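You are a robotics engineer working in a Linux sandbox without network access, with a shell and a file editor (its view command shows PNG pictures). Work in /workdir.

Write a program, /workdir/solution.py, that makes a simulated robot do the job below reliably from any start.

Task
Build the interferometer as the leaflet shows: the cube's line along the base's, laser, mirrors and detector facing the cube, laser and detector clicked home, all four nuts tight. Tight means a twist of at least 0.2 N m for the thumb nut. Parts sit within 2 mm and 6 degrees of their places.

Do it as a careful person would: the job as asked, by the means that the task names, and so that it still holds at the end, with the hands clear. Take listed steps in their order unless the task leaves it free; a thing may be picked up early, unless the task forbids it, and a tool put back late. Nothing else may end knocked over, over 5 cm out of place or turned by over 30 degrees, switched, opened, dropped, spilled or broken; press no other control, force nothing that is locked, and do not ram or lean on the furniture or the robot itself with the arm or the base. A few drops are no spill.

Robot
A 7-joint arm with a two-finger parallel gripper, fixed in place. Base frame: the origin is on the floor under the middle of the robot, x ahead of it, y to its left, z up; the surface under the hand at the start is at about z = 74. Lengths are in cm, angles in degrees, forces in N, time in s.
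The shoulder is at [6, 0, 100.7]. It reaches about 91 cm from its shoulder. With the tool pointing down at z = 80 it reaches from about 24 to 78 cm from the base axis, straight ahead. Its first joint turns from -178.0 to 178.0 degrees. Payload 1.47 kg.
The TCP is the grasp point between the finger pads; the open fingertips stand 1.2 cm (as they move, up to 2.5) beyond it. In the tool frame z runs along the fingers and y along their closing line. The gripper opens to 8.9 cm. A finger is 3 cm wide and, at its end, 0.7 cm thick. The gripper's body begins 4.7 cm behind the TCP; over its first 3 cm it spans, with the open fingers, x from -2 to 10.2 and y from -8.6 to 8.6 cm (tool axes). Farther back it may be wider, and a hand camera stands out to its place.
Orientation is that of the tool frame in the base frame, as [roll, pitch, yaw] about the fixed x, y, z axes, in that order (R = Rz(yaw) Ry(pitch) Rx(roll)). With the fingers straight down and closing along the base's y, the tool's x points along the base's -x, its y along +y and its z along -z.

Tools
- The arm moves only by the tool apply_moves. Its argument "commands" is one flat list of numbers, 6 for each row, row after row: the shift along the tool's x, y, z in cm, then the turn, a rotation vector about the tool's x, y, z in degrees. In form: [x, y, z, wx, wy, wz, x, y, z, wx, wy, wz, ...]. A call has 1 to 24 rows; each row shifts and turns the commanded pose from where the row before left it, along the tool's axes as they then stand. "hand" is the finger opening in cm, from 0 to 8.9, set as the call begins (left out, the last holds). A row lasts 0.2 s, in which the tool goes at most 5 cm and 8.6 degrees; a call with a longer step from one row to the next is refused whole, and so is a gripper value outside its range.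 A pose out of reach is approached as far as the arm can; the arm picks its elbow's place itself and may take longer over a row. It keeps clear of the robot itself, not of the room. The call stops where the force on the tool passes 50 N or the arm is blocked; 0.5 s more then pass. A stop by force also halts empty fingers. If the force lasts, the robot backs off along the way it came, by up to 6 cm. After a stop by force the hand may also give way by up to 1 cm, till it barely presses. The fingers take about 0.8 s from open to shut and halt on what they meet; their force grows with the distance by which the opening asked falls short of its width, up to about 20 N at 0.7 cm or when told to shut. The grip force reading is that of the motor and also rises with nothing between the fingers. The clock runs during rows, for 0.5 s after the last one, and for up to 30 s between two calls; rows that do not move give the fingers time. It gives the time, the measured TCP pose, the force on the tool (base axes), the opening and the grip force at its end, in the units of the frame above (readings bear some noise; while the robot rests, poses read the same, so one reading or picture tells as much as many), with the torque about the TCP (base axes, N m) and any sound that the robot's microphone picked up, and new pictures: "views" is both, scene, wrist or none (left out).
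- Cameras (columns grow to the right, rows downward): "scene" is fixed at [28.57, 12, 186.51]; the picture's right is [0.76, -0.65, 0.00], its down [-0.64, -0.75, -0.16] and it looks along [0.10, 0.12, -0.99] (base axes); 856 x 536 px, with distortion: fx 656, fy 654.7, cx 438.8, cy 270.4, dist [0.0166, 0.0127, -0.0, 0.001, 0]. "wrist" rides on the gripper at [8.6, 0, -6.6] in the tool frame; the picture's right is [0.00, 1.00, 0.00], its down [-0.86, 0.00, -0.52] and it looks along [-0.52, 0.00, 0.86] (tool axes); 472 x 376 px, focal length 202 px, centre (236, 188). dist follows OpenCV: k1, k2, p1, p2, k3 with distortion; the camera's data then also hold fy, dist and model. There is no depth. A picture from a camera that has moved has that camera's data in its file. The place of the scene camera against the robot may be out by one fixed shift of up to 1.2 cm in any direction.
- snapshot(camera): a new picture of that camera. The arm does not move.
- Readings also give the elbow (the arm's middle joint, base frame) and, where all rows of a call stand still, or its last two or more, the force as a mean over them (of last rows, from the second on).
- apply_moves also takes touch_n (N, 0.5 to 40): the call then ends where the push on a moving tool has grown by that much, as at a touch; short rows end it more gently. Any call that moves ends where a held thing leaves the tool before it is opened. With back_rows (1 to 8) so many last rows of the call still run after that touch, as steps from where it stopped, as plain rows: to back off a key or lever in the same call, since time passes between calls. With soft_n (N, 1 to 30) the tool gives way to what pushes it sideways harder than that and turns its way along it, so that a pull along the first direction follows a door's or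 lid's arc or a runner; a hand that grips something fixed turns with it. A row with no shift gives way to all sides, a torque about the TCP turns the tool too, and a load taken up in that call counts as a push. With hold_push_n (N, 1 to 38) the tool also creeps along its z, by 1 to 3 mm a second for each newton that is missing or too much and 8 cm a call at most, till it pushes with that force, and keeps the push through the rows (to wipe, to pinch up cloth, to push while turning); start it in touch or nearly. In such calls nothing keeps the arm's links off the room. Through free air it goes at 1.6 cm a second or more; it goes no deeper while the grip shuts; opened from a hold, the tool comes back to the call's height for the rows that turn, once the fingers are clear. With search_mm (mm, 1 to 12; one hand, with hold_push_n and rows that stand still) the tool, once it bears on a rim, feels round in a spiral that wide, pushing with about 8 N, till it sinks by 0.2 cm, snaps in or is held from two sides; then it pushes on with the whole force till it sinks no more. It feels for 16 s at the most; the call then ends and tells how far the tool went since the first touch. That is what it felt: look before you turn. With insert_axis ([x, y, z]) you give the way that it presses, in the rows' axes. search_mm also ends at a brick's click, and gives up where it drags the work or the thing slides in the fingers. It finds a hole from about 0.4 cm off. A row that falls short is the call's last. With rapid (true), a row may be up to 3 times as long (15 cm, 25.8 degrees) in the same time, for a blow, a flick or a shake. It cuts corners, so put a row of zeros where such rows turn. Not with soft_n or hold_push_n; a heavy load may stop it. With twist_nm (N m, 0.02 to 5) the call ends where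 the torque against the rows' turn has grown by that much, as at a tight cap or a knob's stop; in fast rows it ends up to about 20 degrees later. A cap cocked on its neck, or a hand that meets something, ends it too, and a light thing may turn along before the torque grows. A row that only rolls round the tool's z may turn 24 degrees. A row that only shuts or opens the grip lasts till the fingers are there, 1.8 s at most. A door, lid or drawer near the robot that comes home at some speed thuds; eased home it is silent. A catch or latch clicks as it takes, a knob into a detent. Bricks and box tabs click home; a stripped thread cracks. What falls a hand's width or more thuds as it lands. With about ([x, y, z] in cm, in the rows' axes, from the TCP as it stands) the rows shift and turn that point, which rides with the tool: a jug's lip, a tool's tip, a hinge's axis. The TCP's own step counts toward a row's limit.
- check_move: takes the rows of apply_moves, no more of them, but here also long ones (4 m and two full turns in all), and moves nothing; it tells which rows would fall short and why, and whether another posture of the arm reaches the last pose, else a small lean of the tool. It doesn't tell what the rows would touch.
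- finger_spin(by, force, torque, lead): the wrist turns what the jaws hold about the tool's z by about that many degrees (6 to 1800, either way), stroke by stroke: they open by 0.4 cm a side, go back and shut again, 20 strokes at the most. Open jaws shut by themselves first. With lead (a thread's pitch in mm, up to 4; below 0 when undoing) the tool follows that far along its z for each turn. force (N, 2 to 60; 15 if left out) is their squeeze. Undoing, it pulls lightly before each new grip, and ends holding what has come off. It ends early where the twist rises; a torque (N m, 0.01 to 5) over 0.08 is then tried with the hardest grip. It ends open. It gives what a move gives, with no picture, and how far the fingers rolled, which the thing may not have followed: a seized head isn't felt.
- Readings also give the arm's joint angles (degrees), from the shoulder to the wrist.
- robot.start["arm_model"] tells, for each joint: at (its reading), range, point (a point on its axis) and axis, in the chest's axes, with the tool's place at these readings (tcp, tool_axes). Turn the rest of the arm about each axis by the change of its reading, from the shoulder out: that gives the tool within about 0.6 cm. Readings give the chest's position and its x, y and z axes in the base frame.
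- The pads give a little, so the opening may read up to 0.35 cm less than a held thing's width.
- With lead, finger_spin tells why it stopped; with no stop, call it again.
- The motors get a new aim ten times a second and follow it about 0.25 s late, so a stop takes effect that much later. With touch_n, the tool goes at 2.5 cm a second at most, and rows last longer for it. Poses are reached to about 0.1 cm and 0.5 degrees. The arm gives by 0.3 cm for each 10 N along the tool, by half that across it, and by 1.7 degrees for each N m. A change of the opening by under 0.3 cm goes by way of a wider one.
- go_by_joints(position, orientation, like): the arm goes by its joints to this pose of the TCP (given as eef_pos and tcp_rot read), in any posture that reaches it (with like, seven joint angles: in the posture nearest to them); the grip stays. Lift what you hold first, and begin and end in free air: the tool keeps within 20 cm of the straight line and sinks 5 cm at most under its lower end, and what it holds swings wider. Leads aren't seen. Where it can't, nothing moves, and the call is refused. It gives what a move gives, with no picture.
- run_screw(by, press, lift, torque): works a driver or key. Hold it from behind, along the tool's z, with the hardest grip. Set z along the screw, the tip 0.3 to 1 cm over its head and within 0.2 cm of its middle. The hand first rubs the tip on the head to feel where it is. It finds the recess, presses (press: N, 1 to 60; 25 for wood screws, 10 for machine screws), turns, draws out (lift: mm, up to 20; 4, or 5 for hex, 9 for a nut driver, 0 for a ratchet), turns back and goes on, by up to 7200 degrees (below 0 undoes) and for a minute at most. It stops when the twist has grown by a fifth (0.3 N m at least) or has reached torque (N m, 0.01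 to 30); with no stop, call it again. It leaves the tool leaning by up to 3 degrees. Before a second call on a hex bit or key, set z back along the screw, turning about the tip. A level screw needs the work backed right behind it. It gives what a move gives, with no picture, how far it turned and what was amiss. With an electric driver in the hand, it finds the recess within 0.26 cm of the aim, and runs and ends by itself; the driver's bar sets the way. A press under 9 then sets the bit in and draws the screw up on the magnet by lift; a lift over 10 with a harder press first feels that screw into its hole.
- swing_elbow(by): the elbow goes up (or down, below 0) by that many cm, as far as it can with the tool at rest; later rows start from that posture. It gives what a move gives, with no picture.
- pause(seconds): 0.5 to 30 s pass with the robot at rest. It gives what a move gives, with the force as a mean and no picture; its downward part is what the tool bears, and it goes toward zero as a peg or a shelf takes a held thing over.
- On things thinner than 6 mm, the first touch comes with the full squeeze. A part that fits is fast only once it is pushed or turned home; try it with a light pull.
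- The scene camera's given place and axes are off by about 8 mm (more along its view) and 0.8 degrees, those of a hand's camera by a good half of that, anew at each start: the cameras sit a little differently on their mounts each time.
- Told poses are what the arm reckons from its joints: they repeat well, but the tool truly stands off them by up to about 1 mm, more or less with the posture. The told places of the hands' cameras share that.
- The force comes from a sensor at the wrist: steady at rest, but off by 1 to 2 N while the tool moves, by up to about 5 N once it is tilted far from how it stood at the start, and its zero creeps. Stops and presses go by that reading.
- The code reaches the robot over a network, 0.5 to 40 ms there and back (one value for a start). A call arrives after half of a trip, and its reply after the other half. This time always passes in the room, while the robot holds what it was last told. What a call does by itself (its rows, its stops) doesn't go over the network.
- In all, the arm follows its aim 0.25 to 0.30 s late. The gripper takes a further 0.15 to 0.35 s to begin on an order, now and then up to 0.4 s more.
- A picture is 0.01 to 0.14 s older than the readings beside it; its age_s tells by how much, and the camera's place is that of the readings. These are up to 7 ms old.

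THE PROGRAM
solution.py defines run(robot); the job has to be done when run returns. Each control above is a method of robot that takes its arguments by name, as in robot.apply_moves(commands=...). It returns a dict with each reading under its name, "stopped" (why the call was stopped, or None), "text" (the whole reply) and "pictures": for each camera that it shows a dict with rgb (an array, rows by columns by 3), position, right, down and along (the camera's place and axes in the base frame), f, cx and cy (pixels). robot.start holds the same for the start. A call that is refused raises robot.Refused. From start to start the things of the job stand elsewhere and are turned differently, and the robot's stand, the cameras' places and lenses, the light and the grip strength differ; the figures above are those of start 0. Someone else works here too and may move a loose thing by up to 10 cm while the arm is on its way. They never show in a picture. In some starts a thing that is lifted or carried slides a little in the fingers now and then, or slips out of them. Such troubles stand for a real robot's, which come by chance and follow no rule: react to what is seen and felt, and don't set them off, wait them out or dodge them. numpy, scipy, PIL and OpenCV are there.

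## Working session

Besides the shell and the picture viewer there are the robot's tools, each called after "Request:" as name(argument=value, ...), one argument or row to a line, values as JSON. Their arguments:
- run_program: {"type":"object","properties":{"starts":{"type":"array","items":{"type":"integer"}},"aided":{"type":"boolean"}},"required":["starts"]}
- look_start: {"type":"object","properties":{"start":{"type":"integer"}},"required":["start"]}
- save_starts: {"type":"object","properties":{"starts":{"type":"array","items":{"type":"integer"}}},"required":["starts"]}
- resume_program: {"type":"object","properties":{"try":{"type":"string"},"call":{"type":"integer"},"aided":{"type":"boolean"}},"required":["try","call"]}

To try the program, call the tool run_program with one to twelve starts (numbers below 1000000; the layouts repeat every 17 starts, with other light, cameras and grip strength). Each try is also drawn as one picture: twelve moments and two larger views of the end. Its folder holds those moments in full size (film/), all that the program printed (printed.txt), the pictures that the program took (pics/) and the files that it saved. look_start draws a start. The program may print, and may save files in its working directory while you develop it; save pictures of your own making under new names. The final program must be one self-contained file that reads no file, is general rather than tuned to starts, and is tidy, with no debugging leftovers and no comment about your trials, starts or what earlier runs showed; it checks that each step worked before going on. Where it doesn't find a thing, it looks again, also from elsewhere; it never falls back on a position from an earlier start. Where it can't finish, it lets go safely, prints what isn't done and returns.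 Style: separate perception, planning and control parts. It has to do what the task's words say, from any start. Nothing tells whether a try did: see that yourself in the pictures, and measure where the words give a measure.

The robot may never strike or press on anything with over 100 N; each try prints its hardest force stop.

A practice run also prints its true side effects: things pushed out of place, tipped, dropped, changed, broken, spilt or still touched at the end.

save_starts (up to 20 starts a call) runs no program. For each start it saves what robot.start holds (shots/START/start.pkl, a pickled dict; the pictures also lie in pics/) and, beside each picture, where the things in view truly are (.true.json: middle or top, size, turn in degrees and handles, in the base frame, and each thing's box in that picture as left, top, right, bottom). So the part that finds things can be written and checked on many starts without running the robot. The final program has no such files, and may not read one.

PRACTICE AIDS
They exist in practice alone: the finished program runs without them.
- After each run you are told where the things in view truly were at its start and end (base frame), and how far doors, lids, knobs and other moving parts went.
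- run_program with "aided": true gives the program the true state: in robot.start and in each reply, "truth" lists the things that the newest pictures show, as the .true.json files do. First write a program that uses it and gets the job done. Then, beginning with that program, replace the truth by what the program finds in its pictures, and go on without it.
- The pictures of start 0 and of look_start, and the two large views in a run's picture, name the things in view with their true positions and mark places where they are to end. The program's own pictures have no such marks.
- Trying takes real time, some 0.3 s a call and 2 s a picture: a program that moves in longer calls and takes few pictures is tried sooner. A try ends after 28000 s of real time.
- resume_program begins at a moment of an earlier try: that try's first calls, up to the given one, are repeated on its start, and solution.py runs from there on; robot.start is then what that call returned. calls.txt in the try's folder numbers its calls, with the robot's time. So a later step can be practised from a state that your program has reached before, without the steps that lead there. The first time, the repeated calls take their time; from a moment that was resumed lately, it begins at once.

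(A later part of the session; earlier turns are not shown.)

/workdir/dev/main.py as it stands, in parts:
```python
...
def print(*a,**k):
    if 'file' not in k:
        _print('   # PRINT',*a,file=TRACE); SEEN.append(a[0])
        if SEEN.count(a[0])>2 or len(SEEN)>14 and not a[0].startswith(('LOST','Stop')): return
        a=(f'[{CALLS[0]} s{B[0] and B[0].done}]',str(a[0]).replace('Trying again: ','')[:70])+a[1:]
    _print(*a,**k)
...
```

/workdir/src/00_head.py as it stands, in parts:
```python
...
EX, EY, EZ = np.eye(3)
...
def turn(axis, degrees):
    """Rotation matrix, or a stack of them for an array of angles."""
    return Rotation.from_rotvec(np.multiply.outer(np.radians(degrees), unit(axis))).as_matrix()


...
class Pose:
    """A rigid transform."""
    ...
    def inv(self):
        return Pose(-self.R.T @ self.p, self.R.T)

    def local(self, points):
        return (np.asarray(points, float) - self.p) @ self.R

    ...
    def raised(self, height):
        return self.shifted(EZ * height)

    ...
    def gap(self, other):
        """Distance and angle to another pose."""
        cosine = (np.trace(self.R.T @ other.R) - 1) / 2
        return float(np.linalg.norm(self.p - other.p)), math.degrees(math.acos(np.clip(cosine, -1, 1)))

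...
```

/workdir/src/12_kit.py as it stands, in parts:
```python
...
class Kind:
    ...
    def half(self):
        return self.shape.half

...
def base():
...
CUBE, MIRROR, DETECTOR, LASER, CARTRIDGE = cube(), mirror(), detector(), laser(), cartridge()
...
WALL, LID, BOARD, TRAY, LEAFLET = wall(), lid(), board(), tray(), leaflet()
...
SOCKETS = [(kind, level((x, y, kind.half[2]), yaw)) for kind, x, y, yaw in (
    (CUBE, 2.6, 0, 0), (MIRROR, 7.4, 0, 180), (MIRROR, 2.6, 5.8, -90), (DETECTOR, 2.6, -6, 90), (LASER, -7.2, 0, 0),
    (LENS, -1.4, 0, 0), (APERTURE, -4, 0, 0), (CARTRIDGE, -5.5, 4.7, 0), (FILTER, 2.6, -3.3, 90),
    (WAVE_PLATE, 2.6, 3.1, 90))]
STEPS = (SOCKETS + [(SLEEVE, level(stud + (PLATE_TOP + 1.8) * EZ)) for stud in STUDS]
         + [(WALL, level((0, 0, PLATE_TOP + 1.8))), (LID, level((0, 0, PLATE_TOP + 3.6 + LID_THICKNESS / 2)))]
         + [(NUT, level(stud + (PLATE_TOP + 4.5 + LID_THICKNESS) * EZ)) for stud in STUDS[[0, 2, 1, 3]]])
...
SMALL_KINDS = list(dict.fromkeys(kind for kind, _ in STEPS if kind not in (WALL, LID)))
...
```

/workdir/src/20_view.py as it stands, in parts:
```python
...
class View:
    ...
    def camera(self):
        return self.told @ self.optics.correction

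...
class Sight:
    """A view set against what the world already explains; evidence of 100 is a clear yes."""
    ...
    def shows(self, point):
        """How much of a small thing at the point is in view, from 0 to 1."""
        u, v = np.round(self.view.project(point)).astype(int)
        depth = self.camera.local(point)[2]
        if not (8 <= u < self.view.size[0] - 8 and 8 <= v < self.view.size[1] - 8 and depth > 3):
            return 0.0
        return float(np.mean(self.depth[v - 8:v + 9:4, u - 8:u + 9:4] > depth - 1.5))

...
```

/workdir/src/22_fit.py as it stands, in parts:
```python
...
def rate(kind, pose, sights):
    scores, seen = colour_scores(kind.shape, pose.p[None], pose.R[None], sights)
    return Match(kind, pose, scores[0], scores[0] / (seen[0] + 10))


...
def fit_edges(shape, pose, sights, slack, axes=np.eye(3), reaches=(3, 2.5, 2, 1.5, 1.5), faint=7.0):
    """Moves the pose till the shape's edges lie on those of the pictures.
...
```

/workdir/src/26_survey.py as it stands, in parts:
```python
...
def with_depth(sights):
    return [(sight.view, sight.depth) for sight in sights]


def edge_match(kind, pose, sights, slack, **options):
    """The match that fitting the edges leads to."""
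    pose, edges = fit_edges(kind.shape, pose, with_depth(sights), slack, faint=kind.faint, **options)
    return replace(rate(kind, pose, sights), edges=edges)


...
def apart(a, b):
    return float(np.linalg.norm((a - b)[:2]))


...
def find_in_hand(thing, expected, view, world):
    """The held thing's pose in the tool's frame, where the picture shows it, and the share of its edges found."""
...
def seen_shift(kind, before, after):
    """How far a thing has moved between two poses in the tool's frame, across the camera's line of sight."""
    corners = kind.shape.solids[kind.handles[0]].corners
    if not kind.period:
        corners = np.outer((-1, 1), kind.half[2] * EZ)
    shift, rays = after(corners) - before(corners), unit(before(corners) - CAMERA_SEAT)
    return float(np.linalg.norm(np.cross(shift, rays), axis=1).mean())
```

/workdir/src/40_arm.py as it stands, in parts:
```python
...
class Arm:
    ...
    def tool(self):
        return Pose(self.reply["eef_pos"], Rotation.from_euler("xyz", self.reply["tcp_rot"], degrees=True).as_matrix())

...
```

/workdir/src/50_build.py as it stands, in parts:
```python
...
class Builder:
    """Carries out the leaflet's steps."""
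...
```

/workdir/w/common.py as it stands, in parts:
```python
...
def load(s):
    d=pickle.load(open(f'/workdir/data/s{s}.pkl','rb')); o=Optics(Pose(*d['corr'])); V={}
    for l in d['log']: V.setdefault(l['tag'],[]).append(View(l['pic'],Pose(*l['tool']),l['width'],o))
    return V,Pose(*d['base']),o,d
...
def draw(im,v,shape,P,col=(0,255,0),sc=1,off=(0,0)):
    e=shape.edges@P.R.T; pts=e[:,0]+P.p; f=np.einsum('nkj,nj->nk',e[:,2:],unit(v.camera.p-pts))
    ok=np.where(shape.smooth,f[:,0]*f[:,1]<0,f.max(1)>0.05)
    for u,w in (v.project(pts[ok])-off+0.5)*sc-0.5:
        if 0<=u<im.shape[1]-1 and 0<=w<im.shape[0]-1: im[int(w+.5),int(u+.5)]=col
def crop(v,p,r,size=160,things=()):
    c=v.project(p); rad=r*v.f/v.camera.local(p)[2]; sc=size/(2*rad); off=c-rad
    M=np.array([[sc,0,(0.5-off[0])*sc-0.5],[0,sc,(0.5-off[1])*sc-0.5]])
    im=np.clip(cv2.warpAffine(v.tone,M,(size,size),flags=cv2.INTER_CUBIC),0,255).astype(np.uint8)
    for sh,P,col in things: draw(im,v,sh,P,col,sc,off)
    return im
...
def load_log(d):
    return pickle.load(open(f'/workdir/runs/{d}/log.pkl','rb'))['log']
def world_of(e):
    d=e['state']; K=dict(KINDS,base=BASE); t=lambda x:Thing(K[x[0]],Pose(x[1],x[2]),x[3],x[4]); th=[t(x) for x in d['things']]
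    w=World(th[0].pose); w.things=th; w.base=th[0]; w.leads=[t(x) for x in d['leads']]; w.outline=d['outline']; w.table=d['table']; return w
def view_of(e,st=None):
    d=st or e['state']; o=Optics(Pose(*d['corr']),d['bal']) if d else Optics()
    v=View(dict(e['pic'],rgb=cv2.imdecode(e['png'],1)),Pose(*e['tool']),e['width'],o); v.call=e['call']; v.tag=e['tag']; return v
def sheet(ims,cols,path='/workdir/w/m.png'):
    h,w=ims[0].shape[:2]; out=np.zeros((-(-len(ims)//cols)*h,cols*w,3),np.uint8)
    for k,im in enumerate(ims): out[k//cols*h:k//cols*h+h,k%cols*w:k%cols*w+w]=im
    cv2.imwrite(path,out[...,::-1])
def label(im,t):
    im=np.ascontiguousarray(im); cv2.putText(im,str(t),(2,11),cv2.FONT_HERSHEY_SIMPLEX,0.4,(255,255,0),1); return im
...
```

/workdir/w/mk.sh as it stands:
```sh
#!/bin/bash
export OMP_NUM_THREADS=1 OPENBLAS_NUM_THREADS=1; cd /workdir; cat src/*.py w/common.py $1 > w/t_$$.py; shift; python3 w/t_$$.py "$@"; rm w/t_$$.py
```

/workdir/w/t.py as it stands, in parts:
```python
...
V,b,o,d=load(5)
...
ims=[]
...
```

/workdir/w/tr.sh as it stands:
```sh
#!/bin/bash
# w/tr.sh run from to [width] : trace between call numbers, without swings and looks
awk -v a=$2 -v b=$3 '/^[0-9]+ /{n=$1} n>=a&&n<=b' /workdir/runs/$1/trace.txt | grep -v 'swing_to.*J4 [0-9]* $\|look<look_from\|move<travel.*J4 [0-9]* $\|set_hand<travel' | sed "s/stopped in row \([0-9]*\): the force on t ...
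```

View /workdir/w/m.png

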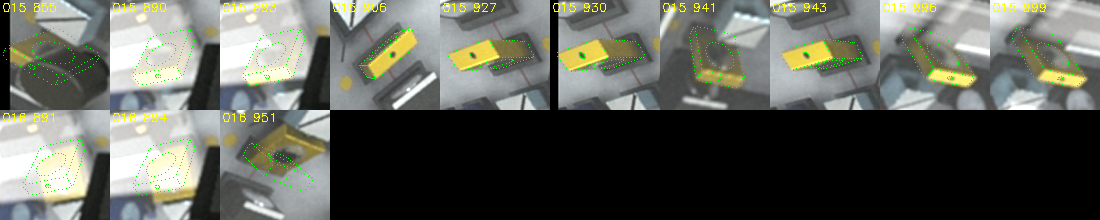

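```bash
cd /workdir; cat > w/t1.py <<'E'
L=load_log('018_start44'); ims=[]
for e in L:
    if not e['state'] or e['state']['done']<3: continue
    W=world_of(e); v=view_of(e); k=[t for t in W.things if t.kind is MIRROR and t.built_in and abs(W.base.pose.local(t.pose.p)[1]-5.8)<.1][0]; P=k.pose
    if Sight(v,W,[k]).shows(P.p)>0.8 and np.linalg.norm(v.camera.p-P.p)<32:
        ims.append(label(crop(v,P.p,5,100,[(MIRROR.shape,P,(0,255,0))]),f"{e['call']} s{e['state']['done']}"))
print(len(ims)); ims=ims[::max(1,len(ims)//20)][:22]; ims+=[np.zeros_like(ims[0])]*(22-len(ims))
top=np.vstack([np.hstack(ims[:11]),np.hstack(ims[11:])])
es=[e for e in L if 619<e['call']<630][:3]; bot=np.hstack([cv2.resize(np.clip(view_of(e).tone,0,255).astype(np.uint8),(366,292)) for e in es])
out=np.zeros((492,1100,3),np.uint8); out[:200]=top; out[200:,:bot.shape[1]]=bot; cv2.imwrite('w/m.png',out[...,::-1])
E
w/mk.sh w/t1.py
```

```text
52
```

View /workdir/w/m.png

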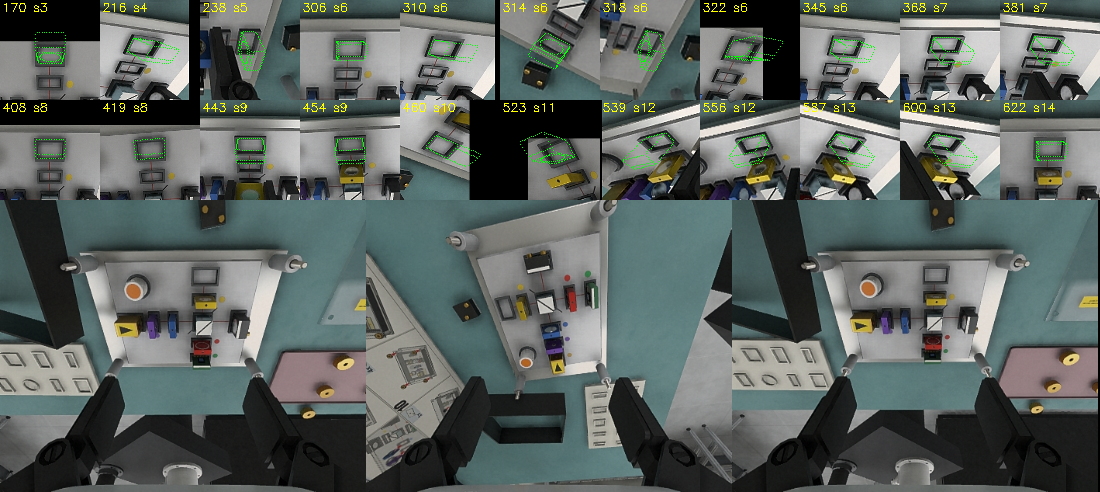

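```bash
cd /workdir && awk '/==== step 2 /{f=1} /==== step 4 /{f=0} f' runs/018_start44/trace.txt | sed "s/stopped in row \([0-9]*\): the force on the tool changed.*/TOUCH\1/; s/, /,/g" | sed -n '18,62p' | cut -c1-175; cat > w/t1.py <<'E'
L=load_log('018_start44'); ims=[]
W=world_of([e for e in L if e['state'] and e['state']['done']==3][0]); P=W.base.pose@SOCKETS[2][1]
for e in L:
    if e['state'] and e['state']['done'] in (2,3):
        v=view_of(e)
        if Sight(v,W,W.things).shows(P.p)>0.3: ims.append(label(crop(v,P.p,7,150),f"{e['call']} s{e['state']['done']}"))
print(len(ims)); sheet(ims[:14],7)
E
w/mk.sh w/t1.py
```

```text
   # closed 2.59 2.6 28.1 [-0.1,-0.3,-0.1]
124 198 look<look<pick {'views': 'wrist'} 1 [9.92,40.62,77.37] e [0.02,0.0,0.01] [-0.1,0.1,-0.2] F [-0.12,-0.22,-0.1] [0.0,-0.02,0.0] w 2.59 J4 142 
   # hand ['[ 0.04 -0.01 -0.01] [ 0.   -1.51 -0.03] 0.78','[0.02 0.03 0.02] [ 0.32 -1.54  0.13] 0.77']
125 200 glide<move<lift {'touch_n': 7} 5 [9.9,40.67,79.87] e [-0.0,0.05,0.01] [-0.1,0.1,-0.2] F [-0.3,-0.1,-0.4] [0.0,-0.05,-0.01] w 2.59 J4 142 
126 201 glide<move<travel  3 [9.85,40.63,84.02] e [-0.05,-0.04,0.01] [-0.0,0.0,0.0] F [-0.4,-0.2,-0.6] [0.03,-0.06,0.0] w 2.59 J4 140 
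127 202 swing_to<swing_along<travel  0 [49.6,38.56,84.02] e [39.7,-2.11,0.01] [0.2,-0.6,85.8] F [-0.1,-0.4,-0.5] [0.06,-0.01,-0.01] w 2.59 J4 98 
128 203 glide<move<travel {'touch_n': 10} 1 [49.44,38.66,82.7] e [0.0,0.0,-0.05] [-0.1,0.0,-0.2] F [-0.2,-0.1,-0.4] [0.01,-0.04,0.0] w 2.59 J4 100 
129 204 glide<move<aim {'touch_n': 8} 1 [49.45,38.67,82.74] e [0.01,0.01,-0.01] [-0.1,0.0,-0.2] F [-0.17,-0.16,-0.47] [0.02,-0.05,0.0] w 2.59 J4 100 
130 205 look<look<check_grip {'views': 'wrist'} 1 [49.45,38.67,82.74] e [0.01,0.01,-0.01] [-0.1,0.0,-0.2] F [-0.19,-0.1,-0.52] [0.0,-0.05,0.0] w 2.59 J4 100 
   # hand ['[-0.03 -0.    0.06] [ 0.01 -0.6  -0.02] 0.47','[0.33 0.03 0.23] [ 0.35 -8.6  -0.23] 0.51']
   # shift 0.02 e0.47 sunk 0.05
   # base [ 0.03 -0.05  0.  ] 0.01 e0.76
131 206 glide<move<aim  1 [49.45,38.67,82.74] e [0.02,0.03,-0.01] [-0.1,0.0,-0.2] F [0.0,0.0,-0.5] [-0.01,-0.01,0.0] w 2.59 J4 100 
132 207 glide<move<aim {'touch_n': 8} 4 [49.49,38.7,80.34] e [0.06,0.06,0.19] [-0.1,0.1,-0.2] F [0.3,0.0,2.4] [0.01,-0.04,0.0] w 2.59 J4 100 
133 208 look<look<check_grip {'views': 'wrist'} 1 [49.49,38.7,80.34] e [0.06,0.06,0.19] [-0.1,0.2,-0.2] F [0.3,0.12,2.53] [-0.01,-0.05,0.0] w 2.59 J4 100 
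   # hand ['[ 0.06 -0.   -0.12] [ 0.04 -4.72 -0.03] 0.56','[ 0.   -0.05  0.01] [0.88 0.9  0.73] 0.51']
   # shift 0.09 e0.56 sunk 1.08
   # base [ 0.02 -0.05  0.  ] 0.05 e0.76
134 210 glide<move<aim  2 [49.42,38.62,81.26] e [-0.01,-0.01,0.04] [-0.1,0.0,-0.1] F [-0.3,-0.1,-0.2] [0.0,-0.05,0.0] w 2.59 J4 100 
135 213 glide<lower_home<insert {'touch_n': 4} 15 [49.5,38.67,80.31] e [0.07,0.04,0.59] [-0.1,0.0,-0.1] F [0.0,0.1,0.6] [-0.02,-0.02,0.0] w 2.59 J4 100 TOUCH14
   # lowered [0.07 0.04 0.09] [0.0,0.1,0.6]
136 214 set_hand<let_go<carry_out {'hand': 3.3} 1 [49.4,38.63,80.3] e [-0.03,-0.0,-0.01] [-0.1,0.0,-0.1] F [0.0,-0.09,0.16] [0.04,-0.03,0.0] w 3.29 J4 100 
137 216 glide<move<back_off  4 [49.38,38.61,82.34] e [-0.02,-0.02,0.04] [0.0,0.0,0.0] F [0.1,-0.1,0.0] [0.01,0.0,0.0] w 3.29 J4 100 
138 217 glide<back_off<let_go  1 [49.46,38.6,84.28] e [0.06,-0.03,-0.02] [0.0,0.0,0.0] F [0.0,-0.3,-0.3] [0.04,-0.01,-0.01] w 3.29 J4 99 
139 218 set_hand<travel<look_from {'hand': 8.8} 1 [49.48,38.62,84.33] e [0.08,-0.01,0.03] [0.0,0.0,0.0] F [-0.08,-0.28,-0.34] [0.01,-0.01,0.0] w 8.79 J4 99 
140 219 swing_to<swing_along<travel  0 [49.44,38.62,82.75] e [0.04,-0.01,-1.55] [-0.0,0.1,3.5] F [-0.4,0.0,0.0] [-0.01,-0.06,0.0] w 8.79 J4 100 
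141 220 look<look<look_from {'views': 'wrist'} 1 [49.46,38.63,82.74] e [0.04,-0.0,0.03] [-0.1,0.1,-0.1] F [-0.21,-0.21,-0.05] [0.0,-0.02,0.0] w 8.79 J4 100 
142 224 swing_to<swing_along<travel  0 [49.39,38.65,82.75] e [-0.03,0.02,0.04] [0.0,0.1,150.2] F [-0.1,-0.1,-0.3] [0.01,-0.03,0.0] w 8.79 J4 100 
143 224 look<look<look_from {'views': 'wrist'} 1 [49.39,38.65,82.73] e [-0.03,0.02,0.02] [0.1,0.0,0.1] F [-0.18,-0.18,-0.18] [0.01,-0.03,0.0] w 8.79 J4 100 
   # base [-0.01  0.01  0.  ] -0.03 e0.75
   # seated? [ 0.14  0.05 -0.09] 7.1 t7.1 proud -0.09 ['0.49','0.47','0.41','0.38']
144 231 swing_to<swing_along<travel  0 [49.46,38.66,82.72] e [0.04,0.03,0.01] [-0.1,-0.1,85.2] F [-0.2,-0.1,-0.3] [0.01,-0.03,-0.01] w 8.79 J4 100 
145 232 look<look<look_from {'views': 'wrist'} 1 [49.46,38.66,82.71] e [0.04,0.02,-0.0] [-0.1,-0.0,0.3] F [-0.12,-0.14,-0.21] [0.01,-0.02,0.0] w 8.79 J4 100 
146 236 swing_to<swing_along<travel  0 [49.45,38.65,82.75] e [0.03,0.01,0.04] [-0.2,0.0,175.2] F [-0.1,-0.2,-0.2] [0.02,-0.01,-0.01] w 8.79 J4 100 
147 236 look<look<look_from {'views': 'wrist'} 1 [49.45,38.65,82.75] e [0.03,0.01,0.04] [-0.0,0.1,0.1] F [-0.09,-0.21,-0.17] [0.04,-0.03,0.0] w 8.79 J4 100 
   # base [0.02 0.02 0.  ] -0.00 e0.72
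   # seated? [ 0.07  0.03 -0.07] 3.9 t3.9 proud -0.07 ['0.35','0.37','0.32','0.27']
   # ==== step 3 detector t 236 real 189
148 238 glide<move<travel  1 [49.42,38.63,83.96] e [-0.03,-0.02,-0.05] [0.0,0.0,-0.0] F [-0.3,-0.2,0.1] [0.03,-0.05,-0.01] w 8.79 J4 99 
149 241 swing_to<swing_along<travel  0 [18.42,73.1,83.98] e [-31.03,34.45,-0.03] [10.8,-6.5,61.0] F [-0.3,-0.2,-0.5] [0.03,-0.05,-0.01] w 8.79 J4 58 
150 242 glide<move<travel {'touch_n': 10} 2 [18.45,73.17,81.76] e [-0.0,0.03,0.09] [-0.1,-0.2,0.0] F [-0.5,-0.5,0.0] [0.06,-0.08,-0.02] w 8.79 J4 59 
151 243 look<look<look_from {'views': 'wrist'} 1 [18.46,73.12,81.67] e [0.01,-0.02,-0.0] [-0.2,-0.2,0.0] F [-0.18,-0.15,-0.19] [0.0,-0.03,-0.01] w 8.79 J4 59 
152 247 swing_to<swing_along<travel  0 [18.44,73.16,81.67] e [-0.01,0.02,-0.0] [0.2,-0.1,-150.1] F [-0.2,-0.1,-0.2] [0.02,-0.04,-0.01] w 8.79 J4 59 
153 247 look<look<look_from {'views': 'wrist'} 1 [18.46,73.14,81.65] e [0.01,0.0,-0.02] [0.1,-0.0,-0.1] F [-0.2,-0.19,-0.23] [0.0,-0.04,-0.01] w 8.79 J4 59 
154 250 swing_to<swing_along<travel  0 [18.48,73.11,81.61] e [0.03,-0.03,-0.06] [0.1,-0.2,-99.9] F [-0.2,-0.1,0.0] [0.01,-0.04,-0.01] w 8.79 J4 58 
8
```

View /workdir/w/m.png

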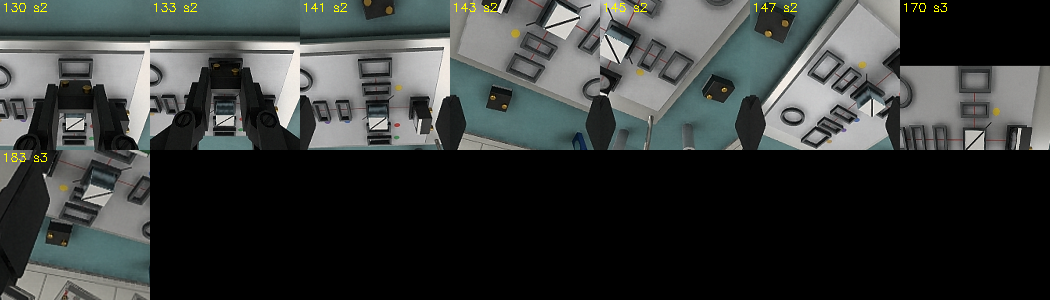

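```bash
cd /workdir; cat > w/t1.py <<'E'
import collections
R=[]
for run in sys.argv[2:]:
    L=load_log(run); groups=[]
    for e in L:
        if e['tag']=='look_from<look_round<is_seated':
            if groups and groups[-1][-1]['state']['done']==e['state']['done'] and e['call']-groups[-1][-1]['call']<8: groups[-1].append(e)
            else: groups.append([e])
    for g in groups:
        step=g[0]['state']['done']; W=world_of(g[-1]); views=[view_of(e) for e in g[:2]]
        if g[0]['state']['held']: continue
        def measure(k,tag):
            kind,seat=STEPS[k]; goal=W.base.pose@seat
            own=[t for t in W.things if t.kind is kind and apart(t.pose.p,goal.p)<1]
            if tag=='neg': own=[t for t in W.things if not t.built_in and t is not W.base and False]
            S=[Sight(v,W,own) for v in views]
            if min(s.shows(goal.p+kind.half[2]*EZ*0.8) for s in S)<0.6 and kind in SMALL_KINDS: return
            pose,ed=fit_edges(kind.shape,goal,with_depth(S),np.array([0.1,0.1,0.15,4,4,4]),faint=kind.faint)
            R.append((kind.name,tag,rate(kind,pose,S).quality,ed,run,step))
        measure(step,'pos')
        for k in range(step+1,min(step+4,20)):
            if (k<10 or k in(11,12,13,17,18,19)) and (k<10)==(step<10) and STEPS[k][0] in SMALL_KINDS and (k<16 or step>=15): measure(k,'neg')
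        if step in (7,9): measure(13,'neg'); measure(12,'neg')
        if step==15: measure(16,'neg')
pickle.dump(R,open(f'w/seat{sys.argv[1]}.pkl','wb'))
E
(w/mk.sh w/t1.py a 018_start{34,35,36,39,42,43} & w/mk.sh w/t1.py b 018_start{44,45,46,47,48,57}; wait); python3 - <<'E'
import pickle,numpy as np
R=pickle.load(open('/workdir/w/seata.pkl','rb'))+pickle.load(open('/workdir/w/seatb.pkl','rb'))
for n in dict.fromkeys(r[0] for r in R):
    out=[]
    for t in('pos','neg'):
        a=np.array([r[2:4] for r in R if r[0]==n and r[1]==t]).reshape(-1,2)
        if len(a):
            q=np.sort(a[:,0]); e=np.sort(a[:,1]); out.append(f"{t} n{len(a)} q {q[:2].round(2) if t=='pos' else q[-2:].round(2)} med {np.median(q):.2f} e {e[:2].round(2) if t=='pos' else e[-2:].round(2)}")
    print(n,'|'.join(out))
E
```

```text
cube pos n12 q [0.01 0.02] med 0.04 e [0.72 0.74]
mirror pos n24 q [-0.48 -0.04] med 0.01 e [0.49 0.51]|neg n36 q [-0.52 -0.5 ] med -0.65 e [0.39 0.41]
detector pos n12 q [0.5  0.51] med 0.59 e [0.65 0.66]|neg n33 q [-0.74 -0.72] med -0.80 e [0.36 0.4 ]
laser pos n12 q [0.84 0.88] med 0.91 e [0.62 0.63]|neg n17 q [-0.97 -0.96] med -0.99 e [0.3  0.33]
lens pos n12 q [0.59 0.73] med 0.79 e [0.56 0.63]|neg n33 q [-0.86 -0.85] med -0.90 e [0.41 0.41]
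aperture pos n12 q [0.82 0.83] med 0.93 e [0.64 0.64]|neg n36 q [-0.9 -0.9] med -0.95 e [0.44 0.45]
cartridge pos n12 q [0.17 0.17] med 0.19 e [0.41 0.49]|neg n36 q [-0.4 -0.4] med -0.44 e [0.34 0.36]
filter pos n12 q [0.7  0.71] med 0.74 e [0.58 0.59]|neg n14 q [-0.87 -0.84] med -0.88 e [0.42 0.47]
wave plate pos n12 q [0.48 0.5 ] med 0.53 e [0.61 0.61]|neg n32 q [-0.9  -0.89] med -0.92 e [0.48 0.49]
sleeve pos n48 q [0.28 0.28] med 0.39 e [0.46 0.49]|neg n25 q [-0.26 -0.24] med -0.33 e [0.18 0.21]
wall pos n11 q [0.09 0.1 ] med 0.13 e [0.72 0.72]
lid pos n11 q [0.49 0.51] med 0.55 e [0.69 0.72]
nut pos n44 q [0.91 0.92] med 0.94 e [0.54 0.58]|neg n23 q [-0.89 -0.86] med -0.92 e [0.35 0.38]
```

```bash
cd /workdir
cat > w/t1.py <<'E'
L=load_log('018_start44'); ims=[]
for e in L:
    if e['call'] in (124,130,133):
        v=view_of(e); ims.append(label(crop(v,v.tool((0,0,0.8)),3,260),e['call']))
sheet(ims,3)
E
w/mk.sh w/t1.py; grep -h "sunk" runs/018_start*/trace.txt | awk '{print $NF}' | sort -n | awk '{a[NR]=$1} END{print NR; for(i=NR-14;i<=NR;i++) printf "%s ",a[i]; print ""}'; w/tr.sh 018_start46 636 680 150 | grep -v '# match\|# hand\|look<' | head -42
```

```text
471
0.09 0.10 0.10 0.10 0.11 0.11 0.11 0.13 0.15 0.17 0.21 0.22 0.23 0.39 1.08 
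   # shift 0.02 e0.22 sunk 0.00
   # base [-0.01 -0.03 -0.  ] 0.01 e0.67
637 1100 glide<move<aim  1 [46.84,33.75,84.93] e [0.05,0.06,0.29] [0.2,-0.1,0.1] F [-1.5,-0.9,8.8] [-0.09,0.26,-0.01] w 2.44 J4 91 
638 1101 glide<move<aim  1 [46.83,33.75,84.93] e [0.04,0.06,0.29] [0.3,0,0.3] F [-2.0,-1.6,14.1] [-0.09,0.2,0.08] w 2.44 J4 91 
639 1102 glide<lower_home<insert {'touch_n': 4} 24 [46.74,33.68,84.95] e [-0.05,-0.01,2.71] [0.4,0.1,0.2] F [-0.4,0.2,-0.5] [0.08,-0.1,0.1] w 2.44 J4 
   # lowered [-0.05 -0.01  2.41] [-0.4,0.2,-0.5]
640 1119 press<lower_home<insert {'hold_push_n': 8,'search_mm': 3} 3 [47.18,33.57,84.56] e [0.39,-0.12,-0.39] [-0.1,-0.2,-1.2] F [-0.74,-0.34,5.55] [0
641 1120 glide<press<lower_home {'touch_n': 0.5} 3 [47.15,33.53,84.57] e [-0.03,-0.04,0.31] [-0.2,0.1,0.3] F [-0.9,-0.2,-1.4] [0.06,-0.15,0.07] w 2.48
   # searched [ 0.36 -0.16  2.03]
642 1121 glide<lower_home<insert {'touch_n': 4} 24 [47.21,33.45,84.57] e [0.03,-0.12,2.33] [-0.6,0.1,0.8] F [-0.7,-0.2,-2.2] [0.03,-0.09,0.06] w 2.48 
   # lowered [ 0.42 -0.24  2.03] [-0.7,-0.2,-2.2]
643 1138 press<lower_home<insert {'hold_push_n': 8,'search_mm': 3} 3 [47.45,33.65,84.38] e [0.27,0.08,-0.19] [-0.6,0,0.7] F [-0.74,-0.24,5.72] [0.01,-
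644 1139 glide<press<lower_home {'touch_n': 0.5} 3 [47.46,33.55,84.43] e [0.01,-0.1,0.35] [0.0,0.1,0] F [-0.9,0.1,-1.1] [0.07,-0.12,0.07] w 2.48 J4 90
   # searched [ 0.67 -0.14  1.89]
645 1140 glide<lower_home<insert {'touch_n': 4} 24 [47.46,33.51,84.42] e [0.01,-0.14,2.38] [-0.1,0.1,0] F [-0.7,-0.2,-2.1] [0.04,-0.08,0.05] w 2.48 J4
   # lowered [ 0.67 -0.18  1.88] [-0.7,-0.2,-2.1]
   # PRINT Trying again: the lid did not go into its place.
646 1141 set_hand<set_aside<recover {'hand': 0.0} 1 [47.48,33.53,84.44] e [0.03,-0.12,0.02] [0.0,0,0] F [-0.65,-0.09,-2.16] [0.06,-0.06,0.06] w 2.48 J
647 1142 glide<set_aside<recover {'touch_n': 7} 2 [47.57,33.55,84.68] e [0.09,0.02,-0.09] [0.0,0,0] F [-0.7,-0.2,-2.1] [0.06,-0.07,0.06] w 2.48 J4 90 
652 1162 glide<put_down<set_aside {'touch_n': 3} 5 [80.77,23.79,78.7] e [0.08,0.15,0.06] [0.2,0.1,0.1] F [0.2,0.1,-2.5] [-0.02,-0.01,-0.02] w 2.48 J4 
653 1164 glide<put_down<set_aside {'touch_n': 3} 21 [80.67,23.76,77.81] e [-0.02,0.12,1.27] [0,0,-0.1] F [-0.6,0.1,-2.6] [-0.02,-0.09,-0.04] w 2.48 J4
   # put down [-0.01  0.11  0.27] [-0.6,0.1,-2.6] True
654 1166 set_hand<let_go<put_down {'hand': 3.0999999999999996} 1 [80.69,23.76,77.84] e [0.0,0.12,0.03] [-0.1,0,0] F [-0.72,0.01,-0.84] [0.02,-0.12,-0.
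655 1167 glide<move<back_off  4 [79.67,23.25,79.44] e [0.01,-0.01,-0.04] [0.1,0.1,-0.1] F [-0.5,0,-0.2] [0.0,-0.09,-0.03] w 3.12 J4 79 
656 1168 glide<back_off<let_go  1 [78.59,22.75,81.11] e [-0.04,-0.01,-0.01] [0.1,0,-0.1] F [-0.5,0,0] [0.0,-0.09,-0.03] w 3.12 J4 84 
   # base [0.01 0.   0.  ] -0.11 e0.71
   # large lid [-0.26  0.26 -0.  ] q0.76 e0.83 t0.0
   # plan lid True lean 24 t0 w2.4/3.4 m0.55 [-0.18  0.11  3.31]
   # last look [-0.  0.  0.] 0.1 q0.82 e0.83
672 1197 glide<pick<carry_out {'touch_n': 5} 8 [80.87,23.84,77.52] e [0.05,0.01,0.04] [-0.3,-0.1,0.2] F [-0.6,0.2,-0.1] [-0.04,-0.08,-0.04] w 3.45 J4 
673 1198 set_hand<pick<carry_out {'hand': 0.0} 1 [80.86,23.84,77.52] e [0.04,0.01,0.04] [-0.1,-0.1,-0.2] F [-0.73,0.23,0.23] [-0.1,-0.1,0.16] w 2.48 J
   # closed 2.48 2.4 21.1 [-0.3,0.3,0.3]
675 1201 glide<move<lift {'touch_n': 7} 5 [80.84,23.86,80.05] e [0.02,0.03,0.07] [-0.1,-0.1,-0.3] F [-0.7,-0.1,-2.4] [-0.01,-0.11,-0.02] w 2.48 J4 60 
676 1203 glide<move<travel  6 [80.91,23.86,91.02] e [0.07,0,0.09] [0,0.1,0] F [-0.7,0.2,0.1] [-0.02,-0.1,-0.04] w 0.0 J4 54 stopped in row 6: the held
   # PRINT Trying again: a move ended early: stopped in row 6: the held thing left the tool ANCHOR.
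677 1204 set_hand<set_aside<recover {'hand': 0.0} 1 [80.91,23.86,91.01] e [0.07,0,-0.01] [0,0,0] F [-0.7,0.14,0.06] [0.0,-0.1,-0.03] w 0.0 J4 54 
678 1204 glide<note_fall<set_aside  1 [80.88,23.87,91.95] e [-0.03,0.01,-0.06] [0.0,0,0] F [-0.5,0.2,-0.4] [-0.03,-0.08,-0.03] w 0.0 J4 54 
```

View /workdir/w/m.png

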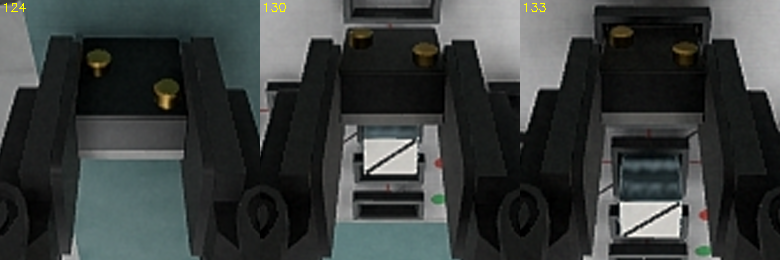

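```bash
cd /workdir && cat > w/t1.py <<'E'
R=[]
def wide(kind,start,view,S):
    axes=view.tool.R; slack=np.array([0.2,0.02,0.2,0.3,5,2 if kind is LID else 0.3]); pivot=view.tool((0,0,1.2)); fits=[]
    for pitch in ((0,-3,3,-7,7) if kind in (WALL,LID) else (0,-10,10,-20,20,-32,32)):
        T=turn(axes[:,1],pitch)
        for depth in (0,0.35,0.75):
            p=Pose(pivot+T@(start.p-pivot),T@start.R).raised(-depth)
            fits.append(edge_match(kind,p,S,slack,axes=axes,reaches=(3,2,1.5,1.5)))
    return fits
for run in sys.argv[2:]:
    L=load_log(run); ref=None
    for e in L:
        h=e['state'] and e['state']['held']
        if not h or h[0] is None: continue
        W=world_of(e); t=W.things[h[0]]; v=view_of(e); S=[Sight(v,W,[t])]; kind=t.kind
        if e['tag'].startswith('pick'):
            ref,e0=find_in_hand(t,Pose(h[1],h[2]).inv(),v,W); q0=rate(kind,v.tool@ref,S).quality; continue
        if not e['tag'].startswith('check_grip'): continue
        start=v.tool@ref
        stay=edge_match(kind,start,S,np.array([0.02,0.02,0.02,0.3,0.5,0.3]),axes=v.tool.R,reaches=(1.5,1.5))
        fits=wide(kind,start,v,S); b=max(fits,key=lambda m:m.edges+0.5*m.quality)
        R.append((kind.name,run[-2:],e['call'],e0,q0,stay.edges,stay.quality,b.edges,b.quality,seen_shift(kind,ref,v.tool.inv()@b.pose),b.pose.gap(start)[1],b.pose.p[2]-start.p[2]))
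pickle.dump(R,open(f'w/hand{sys.argv[1]}.pkl','wb'))
E
(w/mk.sh w/t1.py a 018_start{34,35,36,39,42,43} 013_start21 015_start38 & w/mk.sh w/t1.py b 018_start{44,45,46,47,48,57} 013_start22; wait); cat > w/p1.py <<'E'
import pickle,numpy as np
R=pickle.load(open('/workdir/w/handa.pkl','rb'))+pickle.load(open('/workdir/w/handb.pkl','rb'))
print(len(R))
gain=lambda r:r[7]-r[5]+0.5*(r[8]-r[6])
for r in sorted(R,key=lambda r:-gain(r))[:26]: print(r[0],r[1],r[2],'before e%.2f q%.2f stay e%.2f q%.2f best e%.2f q%.2f shift %.2f rot %.0f dz %.2f'%r[3:],'gain %.2f'%gain(r))
E
python3 w/p1.py
```

```text
565
lid 46 632 before e0.88 q0.91 stay e0.23 q0.31 best e0.79 q0.65 shift 0.14 rot 2 dz -0.75 gain 0.73
mirror 38 100 before e0.81 q0.52 stay e0.15 q0.01 best e0.77 q0.05 shift 0.17 rot 0 dz -0.26 gain 0.64
mirror 38 97 before e0.81 q0.52 stay e0.21 q0.07 best e0.77 q0.23 shift 0.19 rot 0 dz -0.27 gain 0.64
aperture 46 324 before e0.81 q0.92 stay e0.25 q0.80 best e0.81 q0.95 shift 0.16 rot 1 dz -0.26 gain 0.63
detector 48 171 before e0.63 q0.53 stay e0.28 q0.14 best e0.76 q0.37 shift 0.25 rot 0 dz -0.51 gain 0.60
detector 48 168 before e0.63 q0.53 stay e0.33 q0.09 best e0.79 q0.36 shift 0.28 rot 0 dz -0.51 gain 0.60
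detector 39 165 before e0.79 q0.77 stay e0.30 q0.38 best e0.84 q0.48 shift 0.10 rot 1 dz -0.04 gain 0.59
wall 22 918 before e0.37 q0.43 stay e0.28 q0.22 best e0.75 q0.39 shift 0.36 rot 1 dz -0.22 gain 0.56
aperture 46 327 before e0.81 q0.92 stay e0.32 q0.72 best e0.82 q0.83 shift 0.14 rot 1 dz -0.26 gain 0.56
mirror 21 200 before e0.83 q0.90 stay e0.27 q0.37 best e0.80 q0.38 shift 0.16 rot 0 dz -0.35 gain 0.54
detector 39 168 before e0.79 q0.77 stay e0.34 q0.50 best e0.82 q0.61 shift 0.11 rot 1 dz -0.02 gain 0.54
cube 43 63 before e0.93 q0.73 stay e0.30 q-0.09 best e0.82 q-0.06 shift 0.10 rot 0 dz -0.02 gain 0.53
mirror 44 130 before e0.78 q0.88 stay e0.40 q0.03 best e0.89 q0.09 shift 0.57 rot 12 dz -0.92 gain 0.52
mirror 48 133 before e0.66 q0.74 stay e0.18 q0.38 best e0.68 q0.39 shift 0.14 rot 3 dz -0.36 gain 0.51
lid 46 636 before e0.88 q0.91 stay e0.21 q0.36 best e0.58 q0.62 shift 0.12 rot 2 dz -0.52 gain 0.51
wall 22 821 before e0.66 q0.73 stay e0.34 q0.25 best e0.77 q0.38 shift 0.41 rot 1 dz -0.46 gain 0.49
mirror 44 133 before e0.78 q0.88 stay e0.36 q0.01 best e0.76 q0.16 shift 0.76 rot 28 dz -0.68 gain 0.47
detector 46 222 before e0.70 q0.50 stay e0.29 q0.26 best e0.71 q0.35 shift 0.29 rot 7 dz -0.21 gain 0.47
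cube 43 66 before e0.93 q0.73 stay e0.32 q-0.00 best e0.76 q0.02 shift 0.09 rot 1 dz -0.00 gain 0.46
wall 45 599 before e0.76 q0.63 stay e0.38 q0.14 best e0.77 q0.20 shift 0.22 rot 1 dz -0.21 gain 0.42
mirror 21 203 before e0.83 q0.90 stay e0.28 q0.15 best e0.65 q0.24 shift 0.17 rot 2 dz -0.24 gain 0.42
filter 39 399 before e0.78 q0.72 stay e0.44 q0.60 best e0.82 q0.67 shift 0.08 rot 3 dz -0.06 gain 0.42
cartridge 22 470 before e0.63 q0.23 stay e0.38 q-0.14 best e0.79 q-0.12 shift 0.11 rot 2 dz -0.14 gain 0.41
mirror 48 136 before e0.66 q0.74 stay e0.29 q0.18 best e0.69 q0.21 shift 0.11 rot 2 dz -0.13 gain 0.41
sleeve 34 630 before e0.69 q0.47 stay e0.31 q0.57 best e0.70 q0.58 shift 0.09 rot 2 dz -0.06 gain 0.39
detector 57 306 before e0.69 q0.60 stay e0.49 q0.28 best e0.85 q0.29 shift 0.05 rot 1 dz -0.21 gain 0.37
```

```bash
cd /workdir && python3 - <<'E'
s=open('/workdir/w/t1.py').read()
i=s.index("        R.append"); j=s.index("pickle.dump")
s=s[:i]+"        R.append((kind.name,run[-2:],e['call'],e0,[(m.edges,m.quality,seen_shift(kind,ref,v.tool.inv()@m.pose),m.pose.gap(start)[1],m.pose.p[2]-start.p[2],m.pose.gap(start)[0]) for m in fits]))\n"+s[j:]
open('/workdir/w/t1.py','w').write(s)
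E
(w/mk.sh w/t1.py a 018_start{34,35,36,39,42,43} 013_start21 015_start38 & w/mk.sh w/t1.py b 018_start{44,45,46,47,48,57} 013_start22; wait); cat > w/p1.py <<'E'
import pickle,numpy as np
R=pickle.load(open('/workdir/w/handa.pkl','rb'))+pickle.load(open('/workdir/w/handb.pkl','rb'))
for r in R:
    big=r[0] in('wall','lid')
    b=max(r[4],key=lambda f:f[0]+0.3*f[1]-0.12*f[5]-(0.02 if big else 0.004)*f[3]); l=r[4][0]
    if b[3]>(1.6 if big else 5.5) or abs(b[4])>0.32 or b[2]>0.25 or b[0]<0.4: print(r[0],r[1],r[2],'e0 %.2f local %.2f'%(r[3],l[0]),'best e%.2f q%.2f shift %.2f rot %.1f dz %.2f d %.2f'%b)
E
python3 w/p1.py
```

```text
wall 35 583 e0 0.63 local 0.57 best e0.69 q0.30 shift 0.32 rot 2.1 dz -0.09 d 0.09
detector 43 179 e0 0.64 local 0.57 best e0.63 q0.57 shift 0.09 rot 5.8 dz -0.06 d 0.06
aperture 43 342 e0 0.77 local 0.53 best e0.62 q0.72 shift 0.18 rot 11.6 dz -0.03 d 0.03
mirror 21 200 e0 0.83 local 0.56 best e0.80 q0.38 shift 0.16 rot 0.2 dz -0.35 d 0.37
mirror 44 130 e0 0.78 local 0.49 best e0.89 q0.09 shift 0.57 rot 12.0 dz -0.92 d 0.92
mirror 44 133 e0 0.78 local 0.59 best e0.76 q0.16 shift 0.76 rot 28.3 dz -0.68 d 0.74
detector 45 163 e0 0.74 local 0.74 best e0.86 q0.54 shift 0.14 rot 6.2 dz 0.14 d 0.23
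detector 46 222 e0 0.70 local 0.55 best e0.71 q0.35 shift 0.29 rot 6.8 dz -0.21 d 0.28
cartridge 46 360 e0 0.57 local 0.65 best e0.79 q-0.09 shift 0.11 rot 8.1 dz -0.18 d 0.29
wall 46 603 e0 0.52 local 0.50 best e0.58 q0.26 shift 0.35 rot 0.1 dz -0.37 d 0.38
lid 46 632 e0 0.88 local 0.28 best e0.79 q0.65 shift 0.14 rot 2.0 dz -0.75 d 0.75
lid 46 636 e0 0.88 local 0.21 best e0.58 q0.62 shift 0.12 rot 1.8 dz -0.52 d 0.52
mirror 48 133 e0 0.66 local 0.65 best e0.68 q0.39 shift 0.14 rot 3.4 dz -0.36 d 0.40
detector 48 168 e0 0.63 local 0.50 best e0.79 q0.36 shift 0.28 rot 0.4 dz -0.51 d 0.53
detector 48 171 e0 0.63 local 0.53 best e0.76 q0.37 shift 0.25 rot 0.1 dz -0.51 d 0.53
cartridge 48 306 e0 0.63 local 0.33 best e0.40 q-0.07 shift 0.14 rot 7.9 dz -0.21 d 0.22
sleeve 48 552 e0 0.57 local 0.39 best e0.39 q-0.13 shift 0.12 rot 5.1 dz 0.03 d 0.09
sleeve 48 555 e0 0.57 local 0.36 best e0.36 q-0.16 shift 0.10 rot 4.0 dz -0.01 d 0.11
wall 48 620 e0 0.42 local 0.20 best e0.20 q-0.92 shift 0.15 rot 0.6 dz 0.08 d 0.12
lid 57 830 e0 0.68 local 0.23 best e0.30 q0.63 shift 0.26 rot 1.7 dz -0.26 d 0.28
lid 57 833 e0 0.68 local 0.22 best e0.30 q0.65 shift 0.25 rot 1.8 dz -0.25 d 0.26
wall 22 821 e0 0.66 local 0.52 best e0.77 q0.38 shift 0.41 rot 0.5 dz -0.46 d 0.46
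wall 22 918 e0 0.37 local 0.39 best e0.75 q0.39 shift 0.36 rot 0.9 dz -0.22 d 0.34
```

```bash
cd /workdir && w/tr.sh 018_start48 612 632 140 | grep -v '# match\|# hand\|look<' | head -24; cat > w/t1.py <<'E'
ims=[]
for run,calls in (('018_start48',(616,620)),('018_start57',(824,830))):
    L=load_log(run)
    for c in calls:
        e=min([e for e in L if e['state'] and e['state']['held']],key=lambda e:abs(e['call']-c)); v=view_of(e); W=world_of(e); h=e['state']['held']; t=W.things[h[0]]
        im=np.clip(v.tone,0,255).astype(np.uint8); draw(im,v,t.kind.shape,v.tool@Pose(h[1],h[2]).inv()); ims.append(label(cv2.resize(im,(354,282),interpolation=cv2.INTER_AREA),e['call']))
sheet(ims,4)
E
w/mk.sh w/t1.py
```

```text
612 1027 set_hand<pick<carry_out {'hand': 0.0} 1 [22.47,56.11,77.87] e [-0.01,0.03,-0.01] [0.1,-0.1,-0.1] F [-0.68,-0.48,0.51] [0.11,-0.04,0
   # closed 0.32 0.4 25.2 [-0.7,-0.6,0.4]
614 1029 glide<move<lift {'touch_n': 7} 5 [22.47,56.1,80.38] e [-0.01,0.02,0] [0.2,-0.1,0] F [-0.1,-0.1,-2.1] [-0.08,0.1,0.03] w 0.32 J4 99 
619 1035 glide<move<aim {'touch_n': 8} 1 [34.47,27.42,85.29] e [0.04,-0.03,0.01] [-0.1,-0.1,0.2] F [-0.26,-0.15,0.27] [-0.01,-0.03,0.02] w 0
   # shift 0.18 e0.16 sunk 0.00
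   # PRINT Trying again: the wall has slid in the fingers.
621 1037 set_hand<set_aside<recover {'hand': 0.0} 1 [34.47,27.42,85.29] e [0.04,-0.03,0.01] [-0.1,-0.1,0.2] F [-0.28,-0.11,0.66] [0.02,-0.04
622 1039 glide<note_fall<set_aside  7 [34.46,27.46,91.97] e [-0.01,0.04,0] [-0.1,0,0] F [-0.7,0,0.5] [0.01,-0.12,0] w 0.0 J4 137 
   # base [-0.    0.04 -0.  ] -0.12 e0.69
   # large options 0.13 0.06 0.17 t23
   # large options 0.13 0.08 0.03 t24
   # large options 0.13 0.06 0.20 t20
   # large options 0.13 0.08 0.14 t13
   # large wall [-0.49 -0.43 -0.  ] q-0.93 e0.13 t0.0
   # PRINT The wall is not where it was thought to be; looking over the bench again.
```

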